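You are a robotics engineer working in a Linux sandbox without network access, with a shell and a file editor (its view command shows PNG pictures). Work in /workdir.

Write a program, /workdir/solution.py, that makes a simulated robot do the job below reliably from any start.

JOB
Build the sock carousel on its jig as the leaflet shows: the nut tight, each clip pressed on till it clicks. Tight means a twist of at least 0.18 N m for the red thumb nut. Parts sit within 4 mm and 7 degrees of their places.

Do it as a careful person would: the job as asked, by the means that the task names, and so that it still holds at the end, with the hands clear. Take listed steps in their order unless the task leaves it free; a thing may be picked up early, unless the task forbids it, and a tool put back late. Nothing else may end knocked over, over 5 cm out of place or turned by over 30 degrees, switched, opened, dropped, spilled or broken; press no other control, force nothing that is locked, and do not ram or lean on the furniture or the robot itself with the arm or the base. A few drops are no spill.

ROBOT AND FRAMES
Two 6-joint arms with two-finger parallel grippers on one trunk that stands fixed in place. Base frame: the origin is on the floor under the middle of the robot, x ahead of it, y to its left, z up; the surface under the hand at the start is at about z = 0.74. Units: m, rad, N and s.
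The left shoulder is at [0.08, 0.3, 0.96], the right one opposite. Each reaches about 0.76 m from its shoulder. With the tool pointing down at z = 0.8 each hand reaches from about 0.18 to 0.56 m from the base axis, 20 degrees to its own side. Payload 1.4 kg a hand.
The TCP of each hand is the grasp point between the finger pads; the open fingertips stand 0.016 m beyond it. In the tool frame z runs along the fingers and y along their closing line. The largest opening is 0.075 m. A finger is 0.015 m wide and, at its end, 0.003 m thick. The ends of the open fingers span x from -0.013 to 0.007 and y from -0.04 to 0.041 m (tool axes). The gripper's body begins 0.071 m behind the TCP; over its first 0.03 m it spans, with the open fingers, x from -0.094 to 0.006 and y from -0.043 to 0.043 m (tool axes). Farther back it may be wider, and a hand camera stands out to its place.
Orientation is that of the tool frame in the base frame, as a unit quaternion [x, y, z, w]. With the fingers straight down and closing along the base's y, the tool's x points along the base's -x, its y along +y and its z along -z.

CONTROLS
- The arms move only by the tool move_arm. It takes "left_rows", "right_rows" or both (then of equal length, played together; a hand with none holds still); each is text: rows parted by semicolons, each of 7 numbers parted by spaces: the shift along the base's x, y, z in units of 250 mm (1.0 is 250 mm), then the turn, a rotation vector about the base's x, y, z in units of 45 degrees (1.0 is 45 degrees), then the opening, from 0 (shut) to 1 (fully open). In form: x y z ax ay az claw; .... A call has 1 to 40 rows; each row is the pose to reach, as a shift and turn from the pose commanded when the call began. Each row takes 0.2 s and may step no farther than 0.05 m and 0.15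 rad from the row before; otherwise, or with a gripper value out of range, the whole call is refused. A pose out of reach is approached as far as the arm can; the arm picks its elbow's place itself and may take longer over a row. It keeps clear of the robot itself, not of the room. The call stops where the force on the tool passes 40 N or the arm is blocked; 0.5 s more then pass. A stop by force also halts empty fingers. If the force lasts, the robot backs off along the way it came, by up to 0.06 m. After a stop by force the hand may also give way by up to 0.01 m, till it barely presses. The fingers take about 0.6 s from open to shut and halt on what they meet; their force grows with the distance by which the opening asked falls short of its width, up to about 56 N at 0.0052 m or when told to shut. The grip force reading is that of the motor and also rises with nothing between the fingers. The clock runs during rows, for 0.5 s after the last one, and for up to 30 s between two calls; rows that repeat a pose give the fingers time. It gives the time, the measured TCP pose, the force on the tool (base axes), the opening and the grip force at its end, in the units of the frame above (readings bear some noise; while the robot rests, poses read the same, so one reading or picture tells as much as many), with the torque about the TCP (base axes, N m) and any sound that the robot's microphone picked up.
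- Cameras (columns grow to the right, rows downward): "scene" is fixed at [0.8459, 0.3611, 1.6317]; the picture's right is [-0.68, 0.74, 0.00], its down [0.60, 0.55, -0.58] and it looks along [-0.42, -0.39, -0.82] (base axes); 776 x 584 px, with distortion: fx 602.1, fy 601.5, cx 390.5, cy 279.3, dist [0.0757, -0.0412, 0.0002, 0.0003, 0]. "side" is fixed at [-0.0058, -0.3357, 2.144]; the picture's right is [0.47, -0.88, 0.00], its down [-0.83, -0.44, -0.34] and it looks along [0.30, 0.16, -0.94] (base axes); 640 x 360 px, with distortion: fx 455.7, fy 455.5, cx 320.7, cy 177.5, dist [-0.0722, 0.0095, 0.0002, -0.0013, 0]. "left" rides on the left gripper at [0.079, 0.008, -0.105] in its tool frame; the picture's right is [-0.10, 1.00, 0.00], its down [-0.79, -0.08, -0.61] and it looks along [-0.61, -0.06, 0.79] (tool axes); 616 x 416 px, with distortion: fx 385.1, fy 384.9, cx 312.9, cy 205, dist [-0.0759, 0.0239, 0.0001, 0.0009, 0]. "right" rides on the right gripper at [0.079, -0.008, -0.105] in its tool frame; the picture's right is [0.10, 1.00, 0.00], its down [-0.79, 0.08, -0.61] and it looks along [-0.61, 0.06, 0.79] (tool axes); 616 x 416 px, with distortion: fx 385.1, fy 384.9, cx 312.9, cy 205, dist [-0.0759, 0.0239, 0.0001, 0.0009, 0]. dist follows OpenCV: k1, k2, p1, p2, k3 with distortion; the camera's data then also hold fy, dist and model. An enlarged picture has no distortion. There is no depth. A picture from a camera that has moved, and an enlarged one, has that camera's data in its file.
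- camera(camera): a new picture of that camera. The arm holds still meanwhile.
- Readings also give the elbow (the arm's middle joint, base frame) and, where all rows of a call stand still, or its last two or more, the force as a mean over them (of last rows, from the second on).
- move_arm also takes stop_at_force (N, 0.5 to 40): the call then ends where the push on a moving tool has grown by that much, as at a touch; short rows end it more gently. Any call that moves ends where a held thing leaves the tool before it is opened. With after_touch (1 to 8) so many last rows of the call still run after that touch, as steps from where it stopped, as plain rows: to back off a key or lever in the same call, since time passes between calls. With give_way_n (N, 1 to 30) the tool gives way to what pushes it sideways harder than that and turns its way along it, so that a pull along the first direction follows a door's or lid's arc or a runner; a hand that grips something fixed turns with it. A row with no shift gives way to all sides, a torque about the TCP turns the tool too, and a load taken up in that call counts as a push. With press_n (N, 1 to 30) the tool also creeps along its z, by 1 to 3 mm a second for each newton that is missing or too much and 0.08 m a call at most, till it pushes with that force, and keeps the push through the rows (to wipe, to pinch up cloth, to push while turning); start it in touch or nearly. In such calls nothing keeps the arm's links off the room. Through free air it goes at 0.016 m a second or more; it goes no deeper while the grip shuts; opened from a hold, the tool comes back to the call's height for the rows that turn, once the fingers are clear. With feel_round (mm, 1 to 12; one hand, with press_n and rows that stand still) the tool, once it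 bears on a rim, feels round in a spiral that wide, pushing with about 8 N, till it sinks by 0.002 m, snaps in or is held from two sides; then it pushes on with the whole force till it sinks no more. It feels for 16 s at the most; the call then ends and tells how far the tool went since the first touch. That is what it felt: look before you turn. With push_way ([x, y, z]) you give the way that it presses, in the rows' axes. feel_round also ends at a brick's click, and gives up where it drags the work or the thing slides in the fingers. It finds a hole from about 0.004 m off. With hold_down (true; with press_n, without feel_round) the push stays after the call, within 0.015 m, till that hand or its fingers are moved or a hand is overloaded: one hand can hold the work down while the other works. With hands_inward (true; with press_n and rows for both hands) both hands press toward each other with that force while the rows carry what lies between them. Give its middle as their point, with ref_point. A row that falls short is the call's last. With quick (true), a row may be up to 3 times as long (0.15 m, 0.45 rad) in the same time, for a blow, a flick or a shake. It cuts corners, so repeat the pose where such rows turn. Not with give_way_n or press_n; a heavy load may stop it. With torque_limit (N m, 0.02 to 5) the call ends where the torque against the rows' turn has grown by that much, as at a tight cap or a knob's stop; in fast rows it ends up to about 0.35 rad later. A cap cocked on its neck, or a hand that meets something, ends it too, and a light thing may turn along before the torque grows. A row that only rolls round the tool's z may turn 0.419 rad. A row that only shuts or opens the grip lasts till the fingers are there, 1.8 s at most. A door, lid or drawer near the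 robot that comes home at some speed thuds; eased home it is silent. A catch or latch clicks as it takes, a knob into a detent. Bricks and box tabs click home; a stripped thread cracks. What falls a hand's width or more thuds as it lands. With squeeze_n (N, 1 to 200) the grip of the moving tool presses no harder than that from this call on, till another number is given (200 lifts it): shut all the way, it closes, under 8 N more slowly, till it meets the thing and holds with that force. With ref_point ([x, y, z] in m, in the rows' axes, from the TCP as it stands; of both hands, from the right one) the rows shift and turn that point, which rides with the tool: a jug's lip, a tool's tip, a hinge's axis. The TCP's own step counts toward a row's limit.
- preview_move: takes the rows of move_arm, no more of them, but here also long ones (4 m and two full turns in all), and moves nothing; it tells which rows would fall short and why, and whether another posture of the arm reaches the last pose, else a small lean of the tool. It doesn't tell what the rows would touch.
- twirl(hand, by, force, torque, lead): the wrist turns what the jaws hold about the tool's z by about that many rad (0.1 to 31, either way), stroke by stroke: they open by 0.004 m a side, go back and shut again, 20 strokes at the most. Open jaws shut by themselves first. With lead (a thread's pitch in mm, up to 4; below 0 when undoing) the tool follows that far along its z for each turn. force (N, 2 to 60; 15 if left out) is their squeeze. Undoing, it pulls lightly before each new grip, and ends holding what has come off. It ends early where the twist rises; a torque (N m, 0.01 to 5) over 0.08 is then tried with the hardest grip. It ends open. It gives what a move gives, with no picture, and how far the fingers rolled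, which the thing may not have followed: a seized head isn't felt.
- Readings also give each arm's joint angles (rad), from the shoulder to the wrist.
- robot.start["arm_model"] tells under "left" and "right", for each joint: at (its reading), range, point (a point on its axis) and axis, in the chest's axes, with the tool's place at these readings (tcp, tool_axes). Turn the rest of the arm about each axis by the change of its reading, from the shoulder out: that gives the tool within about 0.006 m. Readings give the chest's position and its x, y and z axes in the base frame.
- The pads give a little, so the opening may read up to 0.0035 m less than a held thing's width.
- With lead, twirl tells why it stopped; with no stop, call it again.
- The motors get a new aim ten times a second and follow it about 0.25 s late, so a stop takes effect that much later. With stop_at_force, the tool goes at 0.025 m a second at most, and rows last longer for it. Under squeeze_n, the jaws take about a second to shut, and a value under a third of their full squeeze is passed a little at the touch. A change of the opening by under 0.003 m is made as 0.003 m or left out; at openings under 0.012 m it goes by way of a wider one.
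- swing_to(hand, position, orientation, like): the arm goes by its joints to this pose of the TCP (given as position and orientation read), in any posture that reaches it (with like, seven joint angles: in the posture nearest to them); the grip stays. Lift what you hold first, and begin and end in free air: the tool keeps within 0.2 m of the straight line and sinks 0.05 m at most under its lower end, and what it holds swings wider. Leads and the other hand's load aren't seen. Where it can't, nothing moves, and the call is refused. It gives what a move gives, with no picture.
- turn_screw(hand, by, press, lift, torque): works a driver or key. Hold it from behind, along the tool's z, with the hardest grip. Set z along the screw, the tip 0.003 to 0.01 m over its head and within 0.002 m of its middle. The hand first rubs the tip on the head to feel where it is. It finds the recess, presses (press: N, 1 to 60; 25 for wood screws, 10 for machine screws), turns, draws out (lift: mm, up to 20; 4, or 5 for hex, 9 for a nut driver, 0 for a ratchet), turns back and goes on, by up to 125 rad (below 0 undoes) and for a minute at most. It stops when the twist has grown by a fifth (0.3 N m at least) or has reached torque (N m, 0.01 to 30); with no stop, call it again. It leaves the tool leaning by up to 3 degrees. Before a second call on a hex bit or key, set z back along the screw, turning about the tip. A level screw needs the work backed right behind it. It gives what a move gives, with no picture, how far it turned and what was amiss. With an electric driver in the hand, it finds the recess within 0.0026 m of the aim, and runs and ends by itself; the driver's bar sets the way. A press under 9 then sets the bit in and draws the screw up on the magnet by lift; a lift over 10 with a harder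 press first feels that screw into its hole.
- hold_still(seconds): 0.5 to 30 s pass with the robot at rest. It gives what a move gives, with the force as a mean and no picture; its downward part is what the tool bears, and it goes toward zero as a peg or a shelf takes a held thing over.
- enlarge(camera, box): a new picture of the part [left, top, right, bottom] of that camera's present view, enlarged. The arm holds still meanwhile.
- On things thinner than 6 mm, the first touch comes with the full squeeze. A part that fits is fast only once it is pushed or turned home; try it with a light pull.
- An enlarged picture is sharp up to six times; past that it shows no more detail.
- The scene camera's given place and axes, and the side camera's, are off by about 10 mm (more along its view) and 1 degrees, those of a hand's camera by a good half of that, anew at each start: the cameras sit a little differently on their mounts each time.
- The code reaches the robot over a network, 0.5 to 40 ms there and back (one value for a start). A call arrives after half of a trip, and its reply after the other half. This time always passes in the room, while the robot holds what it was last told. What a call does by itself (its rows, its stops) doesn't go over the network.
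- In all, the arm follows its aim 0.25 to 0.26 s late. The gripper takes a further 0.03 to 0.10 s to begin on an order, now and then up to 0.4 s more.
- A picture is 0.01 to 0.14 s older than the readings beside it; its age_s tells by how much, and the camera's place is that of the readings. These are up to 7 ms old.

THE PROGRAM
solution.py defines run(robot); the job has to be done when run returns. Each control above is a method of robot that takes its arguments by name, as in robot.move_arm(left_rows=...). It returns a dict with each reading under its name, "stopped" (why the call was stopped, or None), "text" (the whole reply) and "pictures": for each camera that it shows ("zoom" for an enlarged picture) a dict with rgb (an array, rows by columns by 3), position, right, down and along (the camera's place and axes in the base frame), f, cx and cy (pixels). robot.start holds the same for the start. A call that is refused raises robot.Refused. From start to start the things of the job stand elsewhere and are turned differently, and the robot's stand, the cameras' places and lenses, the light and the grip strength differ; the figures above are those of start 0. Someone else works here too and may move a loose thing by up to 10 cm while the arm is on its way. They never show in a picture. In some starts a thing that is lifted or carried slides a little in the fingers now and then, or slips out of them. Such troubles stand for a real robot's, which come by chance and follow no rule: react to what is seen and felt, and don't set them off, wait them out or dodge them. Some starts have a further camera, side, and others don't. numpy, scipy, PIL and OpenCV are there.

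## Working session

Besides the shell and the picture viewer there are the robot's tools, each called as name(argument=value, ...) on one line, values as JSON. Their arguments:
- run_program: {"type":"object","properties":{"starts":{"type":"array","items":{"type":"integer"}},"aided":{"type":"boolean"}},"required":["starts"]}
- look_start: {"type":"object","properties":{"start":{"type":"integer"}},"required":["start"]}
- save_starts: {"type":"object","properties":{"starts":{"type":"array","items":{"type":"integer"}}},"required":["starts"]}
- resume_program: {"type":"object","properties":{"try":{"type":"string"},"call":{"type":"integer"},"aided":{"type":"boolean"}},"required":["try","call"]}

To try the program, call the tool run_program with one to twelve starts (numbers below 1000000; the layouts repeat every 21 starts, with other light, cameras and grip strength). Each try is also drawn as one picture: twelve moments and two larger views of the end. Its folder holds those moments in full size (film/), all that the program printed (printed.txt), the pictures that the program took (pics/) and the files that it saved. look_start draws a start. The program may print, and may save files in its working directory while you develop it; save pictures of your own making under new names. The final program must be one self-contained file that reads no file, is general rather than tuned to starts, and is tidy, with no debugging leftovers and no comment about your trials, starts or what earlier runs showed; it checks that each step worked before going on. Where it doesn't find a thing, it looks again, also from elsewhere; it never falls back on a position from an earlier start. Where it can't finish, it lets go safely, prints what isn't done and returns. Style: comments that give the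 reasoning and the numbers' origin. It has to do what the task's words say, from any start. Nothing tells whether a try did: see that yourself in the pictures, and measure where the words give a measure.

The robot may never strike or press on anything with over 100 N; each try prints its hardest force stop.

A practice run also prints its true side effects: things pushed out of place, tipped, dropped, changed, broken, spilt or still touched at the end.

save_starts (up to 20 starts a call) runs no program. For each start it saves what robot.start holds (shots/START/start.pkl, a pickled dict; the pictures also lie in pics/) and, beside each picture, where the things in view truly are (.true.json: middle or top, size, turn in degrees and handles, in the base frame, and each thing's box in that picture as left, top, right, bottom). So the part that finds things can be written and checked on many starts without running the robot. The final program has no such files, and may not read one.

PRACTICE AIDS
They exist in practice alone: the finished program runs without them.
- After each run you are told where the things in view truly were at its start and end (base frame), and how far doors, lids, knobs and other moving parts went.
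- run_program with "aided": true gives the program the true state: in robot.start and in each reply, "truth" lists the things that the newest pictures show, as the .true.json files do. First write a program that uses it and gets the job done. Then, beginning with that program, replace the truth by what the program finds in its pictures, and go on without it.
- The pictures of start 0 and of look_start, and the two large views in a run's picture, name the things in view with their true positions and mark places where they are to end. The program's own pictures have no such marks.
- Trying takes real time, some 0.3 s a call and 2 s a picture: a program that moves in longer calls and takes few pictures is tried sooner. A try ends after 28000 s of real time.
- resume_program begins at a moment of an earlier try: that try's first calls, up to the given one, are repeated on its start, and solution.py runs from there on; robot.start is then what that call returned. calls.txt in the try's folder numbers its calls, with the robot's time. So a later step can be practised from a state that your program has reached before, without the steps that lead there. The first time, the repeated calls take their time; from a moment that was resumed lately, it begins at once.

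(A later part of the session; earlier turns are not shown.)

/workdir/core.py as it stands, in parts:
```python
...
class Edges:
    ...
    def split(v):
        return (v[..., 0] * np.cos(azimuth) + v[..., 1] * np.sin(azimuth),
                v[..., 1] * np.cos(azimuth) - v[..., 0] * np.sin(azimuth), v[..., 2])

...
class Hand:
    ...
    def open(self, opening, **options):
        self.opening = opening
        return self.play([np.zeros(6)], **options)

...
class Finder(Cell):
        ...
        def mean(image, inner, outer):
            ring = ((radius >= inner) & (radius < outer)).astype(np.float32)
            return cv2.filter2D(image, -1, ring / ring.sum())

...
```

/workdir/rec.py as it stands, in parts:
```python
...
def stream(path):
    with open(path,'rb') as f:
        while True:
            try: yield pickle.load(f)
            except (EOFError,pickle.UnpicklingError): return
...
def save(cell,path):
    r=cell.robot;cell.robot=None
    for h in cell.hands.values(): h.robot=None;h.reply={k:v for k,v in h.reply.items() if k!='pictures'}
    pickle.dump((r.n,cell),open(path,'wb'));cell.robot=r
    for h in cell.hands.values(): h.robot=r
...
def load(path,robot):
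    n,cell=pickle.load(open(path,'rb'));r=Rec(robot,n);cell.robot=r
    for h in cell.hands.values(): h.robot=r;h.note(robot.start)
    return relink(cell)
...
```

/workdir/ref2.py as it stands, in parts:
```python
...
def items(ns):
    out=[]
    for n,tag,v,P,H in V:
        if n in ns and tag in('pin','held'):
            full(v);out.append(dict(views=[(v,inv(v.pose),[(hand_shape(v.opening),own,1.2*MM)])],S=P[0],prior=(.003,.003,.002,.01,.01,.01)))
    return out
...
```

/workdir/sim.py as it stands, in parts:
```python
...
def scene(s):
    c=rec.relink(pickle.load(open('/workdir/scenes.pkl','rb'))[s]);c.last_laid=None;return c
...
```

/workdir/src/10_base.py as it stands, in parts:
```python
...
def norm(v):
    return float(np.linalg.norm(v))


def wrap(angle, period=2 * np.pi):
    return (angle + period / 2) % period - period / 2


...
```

View /workdir/v/a.png

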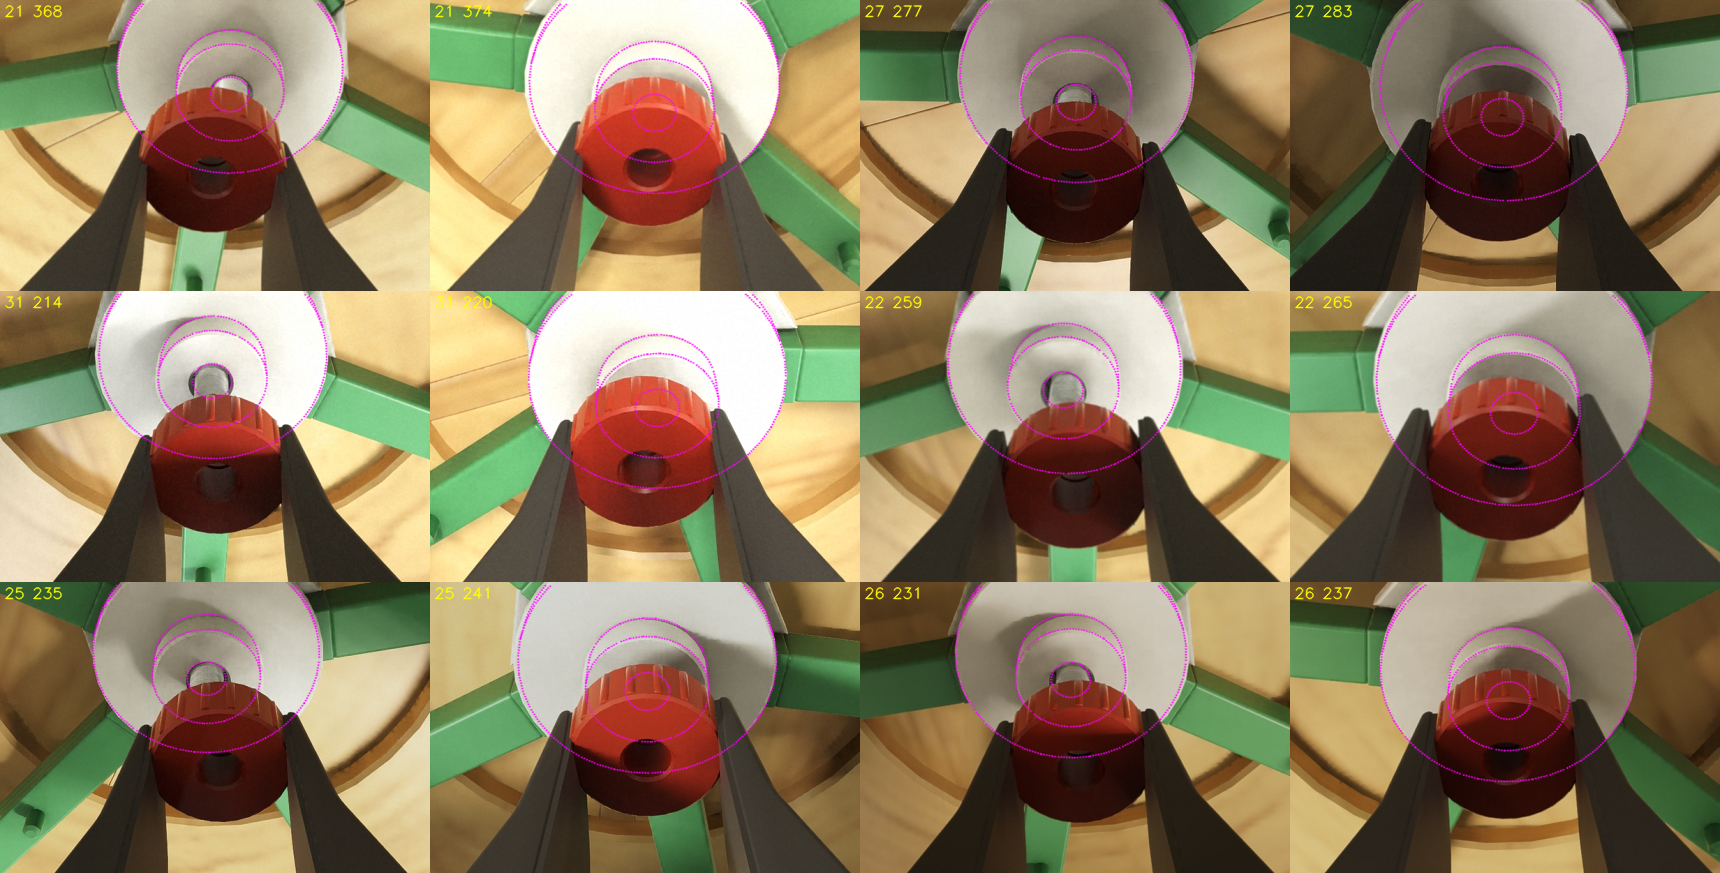

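```bash
cd /workdir && cat > tru.py <<'E'
from dev import *
import rec,glob,sys
def log(run): return list(rec.stream(glob.glob(f'/workdir/runs/*{run}')[0]+'/log.pkl'))
def tr(run):
    d={}
    for l in open(glob.glob(f'/workdir/runs/*{run}')[0]+'/trace.txt'):
        w=l.split()
        if w and w[0].isdigit(): d.setdefault(int(w[0]),[]).append(l.strip())
    return d
E
cat > t1.py <<'E'
from tru import *
L=log('027_start30')
r=[x for x in L if 'truth' in x[3]]
print(len(r),len(L),{x[1] for x in r});t=r[200][3]['truth'];print(type(t), str(t)[:900])
import collections
print(collections.Counter(k['name'] for x in r for k in (x[3]['truth'] if isinstance(x[3]['truth'],list) else [])))
E
python t1.py
```

```text
1242 1242 {'enlarge', 'move_arm', 'camera'}
<class 'list'> [{'name': 'carousel arm', 'centre': [0.566, 0.144, 0.75], 'size': [0.124, 0.014, 0.02], 'yaw': 49.0, 'tilt': 0, 'foot_top_z': [0.74, 0.76]}, {'name': 'carousel arm', 'centre': [0.353, 0.043, 0.83], 'size': [0.124, 0.014, 0.02], 'yaw': 144.0, 'tilt': 0, 'foot_top_z': [0.82, 0.84]}, {'name': 'carousel arm', 'centre': [0.438, 0.07, 0.83], 'size': [0.124, 0.014, 0.02], 'yaw': 72.0, 'tilt': 0, 'foot_top_z': [0.82, 0.84]}, {'name': 'carousel arm', 'centre': [0.514, 0.356, 0.782], 'size': [0.124, 0.014, 0.02], 'yaw': -179.0, 'tilt': 0, 'foot_top_z': [0.772, 0.792]}, {'name': 'carousel arm', 'centre': [0.273, 0.169, 0.75], 'size': [0.124, 0.014, 0.02], 'yaw': 124.0, 'tilt': 0, 'foot_top_z': [0.74, 0.76]}, {'name': 'clamp disc', 'centre': [0.38, 0.184, 0.746], 'size': [0.056, 0.053, 0.012], 'yaw': -144.0, 'tilt': 0, 'foot_top_z': [0.74, 0.752]}, {'name': 'red thumb nut', 'centre': [0.389, 0.3, 0.
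Counter({'carousel arm': 6210, 'yellow sock clip': 6210, 'blue sock clip': 4968, 'clamp disc': 1242, 'red thumb nut': 1242})
```

```bash
cd /workdir && cat > t1.py <<'E'
from tru import *
for s in sys.argv[1:]:
    L=log(s);T=tr(s);last={};out=[];step=''
    for n,name,kw,r in L:
        for l in T.get(n-1,[]):
            if ' step ' in l: step=l.split()[2]
        for i,t in enumerate(r['truth'][:5]):
            on=abs(t['centre'][2]-.83)<.0015
            if on and i in last and abs(wrap(t['yaw']-last[i],360))>=2:
                tag=[l.split()[1] for k in range(n,n+8) for l in T.get(k,[])][:1]
                out.append(f"{n}:{step[:4]}/{tag[0] if tag else ''} a{i} {last[i]:.0f}>{t['yaw']:.0f}");last[i]=t['yaw']
            if on and i not in last: last[i]=t['yaw'];out.append(f"{n}:a{i}={t['yaw']:.0f}")
            if not on and i in last and t['centre'][2]>.84: del last[i]
    print(s,' | '.join(out)[:1100])
E
python t1.py 027_start30 027_start23 027_start31 027_start25 027_start22
```

```text
027_start30 171:a2=72 | 190:a1=144 | 217:a3=-144 | 241:a4=-72 | 330:a0=-1 | 405:thum/stroke a2 72>70 | 429:thum/stroke a2 70>72 | 433:thum/stroke a2 72>70 | 452:thum/stroke a1 144>146 | 492:thum/stroke a0 -1>-3 | 515:thum/! a3 -144>-141 | 516:thum/twist a3 -141>-143 | 528:thum/! a0 -3>2 | 528:thum/! a1 146>151 | 528:thum/! a2 70>76 | 528:thum/! a3 -143>-137 | 528:thum/! a4 -72>-66 | 529:thum/twist a0 2>-1 | 529:thum/twist a1 151>148 | 529:thum/twist a2 76>73 | 529:thum/twist a3 -137>-140 | 529:thum/twist a4 -66>-69 | 530:thum/twist a0 -1>-4 | 530:thum/twist a1 148>145 | 530:thum/twist a2 73>69 | 530:thum/twist a3 -140>-143 | 530:thum/twist a4 -69>-73 | 968:blue/tap a4 -73>-71 | 970:blue/tap a0 -4>-2 | 970:blue/tap a3 -143>-141 | 972:blue/tap a1 145>147 | 976:blue/held a2 69>71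 | 1055:blue/tap a4 -71>-69 | 1103:blue/tap a0 -2>-4 | 1103:blue/tap a1 147>145 | 1103:blue/tap a2 71>68 | 1103:blue/tap a3 -141>-143 | 1103:blue/tap a4 -69>-71 | 1112:blue/tap a4 -71>-73 | 1184:blue/! a4 -73>-71 | 1234:blue/push a3 -143>-141 | 1235:blue/! a1 145>147 | 1238:blue/after a0 -4>-2
027_start23 104:a4=-72 | 123:a3=-144 | 144:a2=144 | 162:a0=72 | 196:a1=0 | 257:thum/held a0 72>74 | 314:thum/! a1 0>2 | 314:thum/! a2 144>146 | 314:thum/! a3 -144>-142 | 314:thum/! a4 -72>-70 | 315:thum/twist a1 2>0 | 315:thum/twist a2 146>144 | 315:thum/twist a3 -142>-144 | 315:thum/twist a4 -70>-72 | 417:yell/tap a1 0>2 | 417:yell/tap a3 -144>-142 | 417:yell/tap a4 -72>-70 | 422:yell/tap a2 144>146 | 428:yell/tap a0 74>76 | 458:yell/push a4 -70>-68 | 676:blue/! a1 2>4 | 712:blue/tap a2 146>148 | 749:blue/tap a4 -68>-66 | 751:blue/more a3 -142>-140 | 792:blue/push a4 -66>-64 | 824:blue/push a0 76>78 | 824:blue/push a1 4>6 | 928:blue/tap a2 148>150 | 928:blue/tap a3 -140>-138 | 928:blue/tap a4 -64>-62 | 994:blue/tap a3 -138>-136 | 1013:blue/plan a0 78>75 | 1013:blue/plan a1 6>3 | 1013:blue/plan a2 150>147 | 1013:blue/plan a3 -136>-140 | 1013:blue/plan a4 -62>-65 | 1357:blue/tap a4 -65>-63 | 1365:blue/push a0 75>77 | 1365:blue/push a1 3>5 | 1369:blue/push a2 147>149 | 1395:blue/tap a4 -63>-61 | 1474:blue/push a0 77>79 | 1474:blue/push a3 -140>-138 | 1475:blue/push a1 5>7 | 1476:blue/push a4 -61>-
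027_start31 92:a0=-145 | 117:a1=-1 | 135:a2=72 | 153:a3=144 | 170:a4=-72 | 290:thum/take a0 -145>-151 | 290:thum/take a1 -1>-5 | 290:thum/take a4 -72>-58 | 291:thum/TROUBLE a1 -5>-3 | 291:thum/TROUBLE a3 144>142 | 291:thum/TROUBLE a4 -58>-64 | 394:thum/take a0 -151>-145 | 395:thum/TROUBLE a0 -145>-136 | 405:thum/take a0 -136>-129 | 489:thum/take a0 -129>-131 | 503:thum/TROUBLE a3 142>139 | 531:thum/held a0 -131>-136 | 537:thum/stroke a1 -3>-5 | 538:thum/stroke a3 139>141 | 543:thum/stroke a3 141>139 | 589:thum/! a1 -5>-2 | 589:thum/! a2 72>75 | 589:thum/! a3 139>142 | 590:thum/twist a1 -2>-4 | 590:thum/twist a2 75>73 | 590:thum/twist a3 142>140 | 591:thum/twist a0 -136>-138 | 596:thum/twist a4 -64>-66 | 684:yell/tap a4 -66>-64 | 685:yell/tap a0 -138>-136 | 685:yell/tap a1 -4>-2 | 685:yell/tap a2 73>75 | 687:yell/tap a3 140>142 | 690:yell/tap a3 142>140 | 921:yell/TROUBLE a3 140>142 | 985:yell/tap a2 75>77 | 985:yell/tap a4 -64>-62 | 990:yell/tap a1 -2>0 | 1018:yell/tap a0 -136>-134 | 1018:yell/tap a1 0>2 | 1018:yell/tap a2 77>79 | 1018:yell/tap a3 142>145 | 1018:yell/tap a4 -62>-60 | 1155:yell/h
027_start25 87:a2=-1 | 110:a1=-73 | 128:a4=144 | 145:a0=72 | 181:a3=-144 | 301:thum/! a0 72>77 | 301:thum/! a1 -73>-67 | 301:thum/! a2 -1>3 | 301:thum/! a3 -144>-139 | 301:thum/! a4 144>149 | 302:thum/twist a0 77>74 | 302:thum/twist a1 -67>-70 | 302:thum/twist a2 3>0 | 302:thum/twist a3 -139>-142 | 302:thum/twist a4 149>146 | 303:thum/twist a0 74>72 | 303:thum/twist a1 -70>-72 | 303:thum/twist a2 0>-2 | 303:thum/twist a3 -142>-144 | 304:thum/twist a4 146>144 | 474:yell/after a4 144>146 | 528:yell/tap a3 -144>-142 | 530:yell/tap a2 -2>0 | 536:yell/tap a1 -72>-70 | 756:blue/plan a1 -70>-72 | 756:blue/plan a2 0>-2 | 756:blue/plan a3 -142>-144 | 973:blue/! a3 -144>-142 | 974:blue/after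 a1 -72>-70
027_start22 94:a3=-27 | 114:a2=45 | 139:a1=-98 | 179:a0=116 | 221:a4=-171 | 288:thum/stroke a0 116>118 | 329:thum/! a1 -98>-96 | 329:thum/! a4 -171>-169 | 330:thum/twist a1 -96>-98 | 331:thum/twist a4 -169>-171 | 663:yell/tap a1 -98>-96 | 676:yell/held a2 45>47 | 676:yell/held a3 -27>-25 | 676:yell/held a4 -171>-168 | 691:yell/tap a3 -25>-27 | 691:yell/tap a4 -168>-170 | 871:blue/tap a1 -96>-94 | 874:blue/tap a3 -27>-25 | 875:blue/tap a4 -170>-168 | 960:blue/tap a1 -94>-97 | 960:blue/tap a2 47>45 | 960:blue/tap a3 -25>-28 | 960:blue/tap a4 -168>-171
```

```bash
cd /workdir && cat > rel.py <<'E'
from tru import *
def state(truth):
    A=np.array([[*t['centre'][:2],t['yaw']*DEG] for t in truth[:5]])
    P=A[:,:2]-.0535*np.c_[np.cos(A[:,2]),np.sin(A[:,2])];c=P.mean(0);ang=np.arctan2(*(P-c).T[::-1])
    d=wrap(ang-A[:,2]);rel=wrap(A[:,2]-A[0,2],72*DEG);rel-=rel.mean()
    return np.r_[-d.mean()/DEG+rel/DEG, wrap((A[0,2]-rel[0]+d.mean()),72*DEG)/DEG,np.linalg.norm(P-c,axis=1).mean()/MM]
if __name__=='__main__':
  for s in sys.argv[1:]:
    L=log(s);T=tr(s);f=lambda w:next((n for n in sorted(T) for l in T[n] if w in l),None)
    a,b,c=f('step clamp'),f('step thumb'),f('step yellow')
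    if not c: continue
    m=lambda i,j:np.mean([state(x[3]['truth']) for x in L[i:j]],0).round(1)
    hub=[state(x[3]['truth'])[5] for x in L[c:]]
    print(s,'before',m(a,b),'\n      after',m(c,c+250),'end',m(-150,None)[:5],'hub range',np.percentile(hub,[1,99]).round(1))
E
python rel.py 027_start{22,23,25,26,29,30,32}; python - <<'E'
import json,glob
for t in json.load(open(glob.glob('/workdir/shots/0/pics/*scene.true.json')[0] if glob.glob('/workdir/shots/0/pics/*scene.true.json') else glob.glob('/workdir/shots/0/**/*.true.json',recursive=True)[0]))[:1]: print(t)
E
grep -rl "hub" shots/*/pics/*.true.json 2>/dev/null | head -3
```

```text
027_start22 before [ -1.3  -0.6   0.4  -0.6  -0.6 -26.4  20.6] 
      after [  3.8   5.8   3.8   3.8   4.8 -30.8  21. ] end [2.9 4.9 2.9 2.9 2.9] hub range [-31.7 -28.1]
027_start23 before [-0.2 -0.2 -0.2 -0.2 -0.2  0.2 21. ] 
      after [ 4.6  3.6  3.3  3.3  3.8 -1.3 20.9] end [ 3.7  2.7  2.7  2.7 11.7] hub range [-2.7  4.3]
027_start25 before [ 0.  -1.  -1.   0.   0.  -0.  21.1] 
      after [ 2.7  3.3  1.5  3.5  3.7 -2.3 20.9] end [3.  3.3 1.6 4.1 4.8] hub range [-3.4 -1.3]
027_start26 before [ 0.2  0.2  0.2  0.2  0.2 -0.2 20.5] 
      after [ 1.7  2.6  1.7  1.7  3.7 -3.7 20.9] end [1.9 0.6 1.5 1.4 2.9] hub range [-5.3 -1. ]
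027_start29 before [ 1.7  1.7  1.9  1.7 -0.3 -1.7 20.4] 
      after [ 2.7  2.7  3.9  3.7  1.8 -2.7 20.7] end [3.  3.1 4.1 3.4 1.8] hub range [-3.2 -1.3]
027_start30 before [-0.5  0.5 -0.5  0.5  0.5 -0.5 21. ] 
      after [-0.2  4.8  1.3  4.8  3.8 -3.8 20.8] end [-0.4  4.6 -1.   4.7  3.7] hub range [-4.4 -0.9]
027_start32 before [ 1.1  1.1  1.1  0.9  1.1 -1.1 20.7] 
      after [ 4.4  4.8  3.9  4.5  5.2 -3.4 21. ] end [4.3 2.5 3.6 3.9 4.1] hub range [-4.2 -1.1]Traceback (most recent call last):
  File "<stdin>", line 2, in <module>
KeyError: slice(None, 1, None)
```

```bash
cd /workdir && ls runs/027_start23/film; python -c "
from PIL import Image
a=Image.open('runs/027_start23/film.png');print(a.size);w,h=a.size;a.crop((0,int(h*.55),w,h)).save('v/a.png')"; python -c "
import json,glob
f=glob.glob('/workdir/shots/0/**/*.true.json',recursive=True)[0];d=json.load(open(f));print({k:str(v)[:300] for k,v in d.items()})"
```

```text
00_0s.png
01_55s.png
02_105s.png
03_202s.png
04_322s.png
05_498s.png
06_736s.png
07_910s.png
08_1123s.png
09_1455s.png
10_1792s.png
11_2177s.png
(1280, 1000)
{'time_s': '0.0', 'things': "[{'name': 'carousel arm', 'centre': [0.434, 0.199, 0.75], 'size': [0.124, 0.014, 0.02], 'yaw': 5.0, 'tilt': 0, 'foot_top_z': [0.74, 0.76], 'box': [234, 121, 255, 154]}, {'name': 'carousel arm', 'centre': [0.537, 0.332, 0.75], 'size': [0.124, 0.014, 0.02], 'yaw': -11.0, 'tilt': 0, 'foot_top_z': [0.74"}
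```

View /workdir/v/a.png

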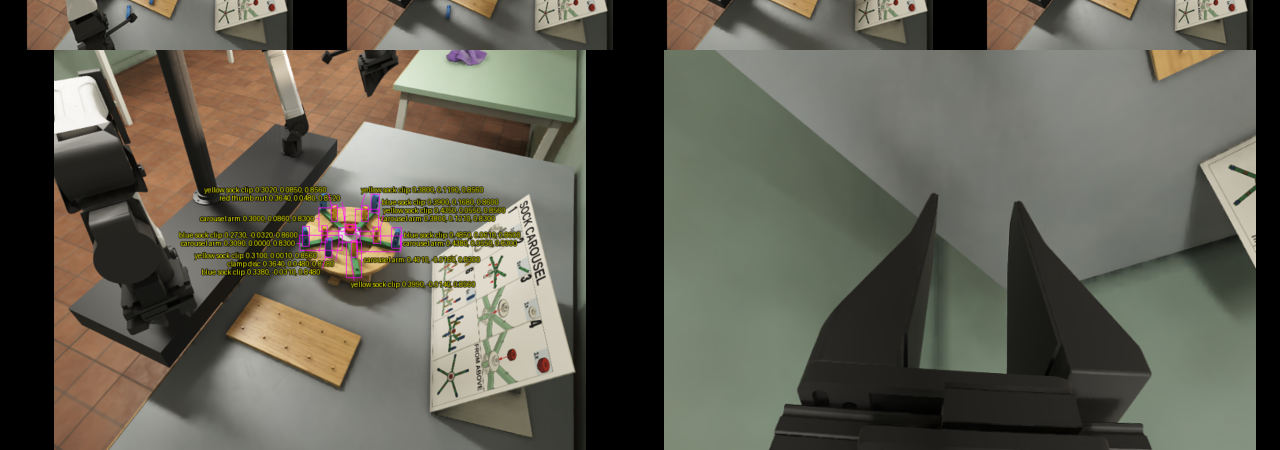

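```bash
cd /workdir
cat > t1.py <<'E'
from tru import *
from rel import state
for s,a,b in ((21,369,381),(31,215,227),(27,278,290),(25,236,243)):
    print('==',s)
    for n,name,kw,r in log(f'027_start{s}')[a:b]:
        if name!='move_arm': continue
        t=r['truth'];d,u=t[5],t[6];h='left' if 'left_rows' in kw else 'right'
        print(n,'disc',np.round(np.array(d['centre'])*1000),d['tilt'],'nut-disc',np.round((np.array(u['centre'])-d['centre'])*1000),u['yaw'],u['tilt'],r[h+'_wrist_force'],r[h+'_grip_width'],np.array(r[h+'_joint angles'])[[1,3,4,6]])
print([ (n,r['truth'][6]['centre'],r['truth'][6]['tilt']) for n,_,_,r in log('027_start28') if n in (421,432,441,470,505,520,530,699)])
print([ (n,r['truth'][6]['centre'],r['truth'][6]['tilt']) for n,_,_,r in log('027_start31') if n in (228,292,315,353,396,407,491,504)])
E
python t1.py
```

```text
== 21
370 disc [ 464. -102.  838.] 0 nut-disc [ 0.  0. 30.] 168.0 1 [-2.0, -0.6, -0.6] 0.025 [ 0.667  1.332  1.162 -1.977]
371 disc [ 464. -102.  838.] 0 nut-disc [ 2.  1. 31.] 168.0 1 [3.1, 2.3, 0.2] 0.025 [ 0.668  1.321  1.166 -1.979]
372 disc [ 465. -100.  839.] 1 nut-disc [ 0. -1. 21.] 169.0 1 [0.4, -0.6, 2.9] 0.025 [ 0.675  1.351  1.131 -1.984]
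373 disc [ 464. -100.  839.] 2 nut-disc [-1.  0. 20.] -31.0 1 [4.0, 0.4, 2.6] 0.025 [0.829 1.089 1.237 1.319]
375 disc [ 464. -100.  852.] 3 nut-disc [-1.  0. 19.] -31.0 1 [-6.6, -2.6, -2.7] 0.025 [0.833 1.038 1.295 1.323]
376 disc [ 462. -121.  885.] 14 nut-disc [ 0. -2. 16.] 116.0 13 [0.4, 1.8, 1.6] 0.0246 [ 0.719  1.101  1.285 -1.089]
377 disc [ 468. -112.  855.] 15 nut-disc [ 3. -1. 17.] 169.0 9 [5.0, 2.1, 0.3] 0.0246 [ 0.667  1.318  1.183 -1.979]
378 disc [ 468. -112.  855.] 14 nut-disc [ 2. -1. 17.] 169.0 8 [-1.3, -3.8, -5.1] 0.0246 [ 0.688  1.276  1.227 -2.   ]
379 disc [ 467. -102.  855.] 14 nut-disc [ 2. -1. 17.] 170.0 7 [3.6, -1.5, -1.1] 0.0246 [ 0.689  1.269  1.223 -2.007]
381 disc [ 465. -100.  853.] 10 nut-disc [ 1. -1. 18.] 170.0 5 [4.8, -0.9, -0.2] 0.0246 [ 0.653  1.337  1.157 -1.977]
== 31
216 disc [414.  -2. 838.] 0 nut-disc [-1. -1. 30.] 100.0 1 [-2.4, 2.9, -0.4] 0.0252 [0.735 1.213 1.204 1.951]
217 disc [414.  -2. 838.] 0 nut-disc [-2. -1. 28.] 100.0 1 [4.0, -1.5, 0.4] 0.0252 [0.745 1.203 1.213 1.953]
218 disc [414.  -2. 838.] 0 nut-disc [-1. -2. 22.] 100.0 1 [-0.2, -0.5, 4.7] 0.0252 [0.749 1.223 1.183 1.953]
219 disc [414.  -2. 838.] 0 nut-disc [-3. -2. 22.] 8.0 0 [-7.0, 5.0, 0.9] 0.0252 [1.093 0.59  1.464 0.401]
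221 disc [414.  -1. 838.] 0 nut-disc [-17. -11.  13.] -55.0 96 [-0.6, 1.2, 0.1] 0.042 [1.098 0.595 1.454 0.398]
222 disc [414.  -1. 838.] 0 nut-disc [-15. -13.  13.] -47.0 100 [3.8, -2.1, 0.0] 0.042 [0.784 1.208 1.183 1.957]
223 disc [414.  -1. 838.] 0 nut-disc [-15. -13.  13.] -47.0 100 [6.4, -3.7, 0.2] 0.042 [0.749 1.222 1.183 1.962]
224 disc [414.  -1. 838.] 0 nut-disc [-15. -13.  13.] -47.0 100 [-4.7, 2.2, -1.2] 0.042 [0.74  1.234 1.185 1.97 ]
225 disc [416.  -2. 838.] 0 nut-disc [ -7. -18.  12.] -39.0 104 [0.0, 0.6, 0.1] 0.0 [0.733 1.234 1.189 1.967]
226 disc [416.  -2. 838.] 0 nut-disc [ -7. -18.  12.] -39.0 104 [-0.4, 0.4, 0.0] 0.0438 [0.733 1.236 1.18  1.972]
227 disc [416.  -2. 838.] 0 nut-disc [ -7. -18.  12.] -39.0 104 [-1.3, 0.0, -2.2] 0.0438 [0.721 1.115 1.323 1.97 ]
== 27
279 disc [465.   0. 838.] 0 nut-disc [ 0. -2. 28.] 19.0 1 [0.5, 1.2, -0.5] 0.0267 [ 0.86   0.984  1.227 -1.991]
280 disc [465.   0. 838.] 0 nut-disc [ 0. -1. 29.] 19.0 1 [5.4, 6.3, 0.6] 0.0267 [ 0.857  0.984  1.227 -1.991]
281 disc [465.  -2. 838.] 1 nut-disc [ 0.  1. 21.] 19.0 0 [3.2, 3.0, 0.3] 0.0267 [ 0.855  1.019  1.192 -1.991]
282 disc [464.  -2. 839.] 1 nut-disc [-1.  1. 20.] -28.0 1 [-4.6, -5.7, -1.7] 0.0267 [ 1.117  0.51   1.422 -1.155]
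284 disc [464.  -2. 838.] 0 nut-disc [ 0.  1. 21.] -28.0 0 [-1.9, -1.0, -1.3] 0.0418 [ 1.14   0.485  1.428 -1.157]
285 disc [465.  -2. 838.] 0 nut-disc [-1.  1. 21.] -28.0 0 [6.1, 5.0, 1.5] 0.0418 [ 0.867  1.012  1.183 -1.993]
286 disc [465.  -2. 838.] 0 nut-disc [-1.  1. 21.] -28.0 0 [-3.8, -3.8, -0.7] 0.0418 [ 0.866  0.998  1.206 -1.991]
287 disc [465.   1. 838.] 1 nut-disc [ 0. -1. 21.] -27.0 1 [-2.0, -0.9, -0.1] 0.0267 [ 0.869  0.983  1.22  -1.993]
288 disc [464.   0. 838.] 0 nut-disc [ 0. -1. 21.] -75.0 0 [-7.7, -6.4, 1.2] 0.0267 [ 1.117  0.494  1.429 -1.155]
289 disc [464.   0. 838.] 0 nut-disc [ 0. -1. 21.] -74.0 0 [-6.3, -4.9, -1.6] 0.0418 [ 1.117  0.508  1.429 -1.155]
290 disc [464.   0. 838.] 0 nut-disc [ 0. -1. 21.] -74.0 0 [5.3, 5.1, 0.4] 0.0418 [ 0.888  0.977  1.216 -1.995]
== 25
237 disc [465. 299. 838.] 0 nut-disc [-1.  0. 26.] -72.0 0 [1.3, 0.5, -0.8] 0.0259 [0.412 1.73  0.918 1.979]
238 disc [465. 299. 838.] 0 nut-disc [ 0.  0. 27.] -72.0 0 [0.8, 0.2, -0.6] 0.0259 [0.412 1.723 0.925 1.983]
239 disc [465. 299. 838.] 0 nut-disc [ 3.  1. 22.] -71.0 1 [1.2, -0.2, 3.2] 0.0259 [0.417 1.742 0.888 1.983]
240 disc [464. 299. 839.] 1 nut-disc [ 1.  0. 20.] 89.0 1 [5.4, -0.9, 3.3] 0.0259 [ 0.555  1.534  0.979 -1.271]
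242 disc [464. 299. 838.] 0 nut-disc [ 0.  0. 21.] 89.0 0 [-1.0, -0.6, 0.5] 0.0419 [ 0.555  1.546  0.967 -1.281]
243 disc [464. 299. 838.] 0 nut-disc [ 0.  0. 21.] 89.0 0 [4.7, 0.3, 0.4] 0.0419 [0.443 1.737 0.883 1.995]
[(421, [0.491, 0.229, 0.753], 90), (432, [0.484, 0.233, 0.755], 90), (441, [0.485, 0.242, 0.755], 89), (470, [0.34, 0.038, 0.753], 90), (505, [0.324, 0.024, 0.753], 90), (520, [0.451, -0.137, 0.905], 91), (530, [0.484, -0.529, 0.784], 99), (699, [0.456, -0.058, 0.82], 0)]
[(228, [0.409, -0.02, 0.85], 104), (292, [0.358, 0.003, 0.823], 45), (315, [0.366, -0.006, 0.825], 90), (353, [0.37, -0.007, 0.825], 90), (396, [0.371, -0.015, 0.825], 90), (407, [0.364, -0.021, 0.826], 74), (491, [0.361, -0.001, 0.82], 0), (504, [0.362, -0.001, 0.82], 0)]
```

```bash
cd /workdir && wc -l src/*.py && ls runs | tail -30
```

```text
    95 src/10_base.py
    71 src/20_shape.py
   223 src/30_view.py
   219 src/40_arm.py
   151 src/45_things.py
    78 src/50_find.py
    81 src/55_room.py
   142 src/60_hand.py
   242 src/70_cell.py
   365 src/75_parts.py
   232 src/80_plan.py
   298 src/85_handle.py
   306 src/90_build.py
  2503 total
025_start12
025_start14
025_start15
025_start16
025_start2
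025_start4
025_start5
025_start6
025_start7
025_start9
026_start1
026_start13
026_start14
026_start15
026_start18
026_start3
026_start4
026_start6
027_start21
027_start22
027_start23
027_start24
027_start25
027_start26
027_start27
027_start28
027_start29
027_start30
027_start31
027_start32
```

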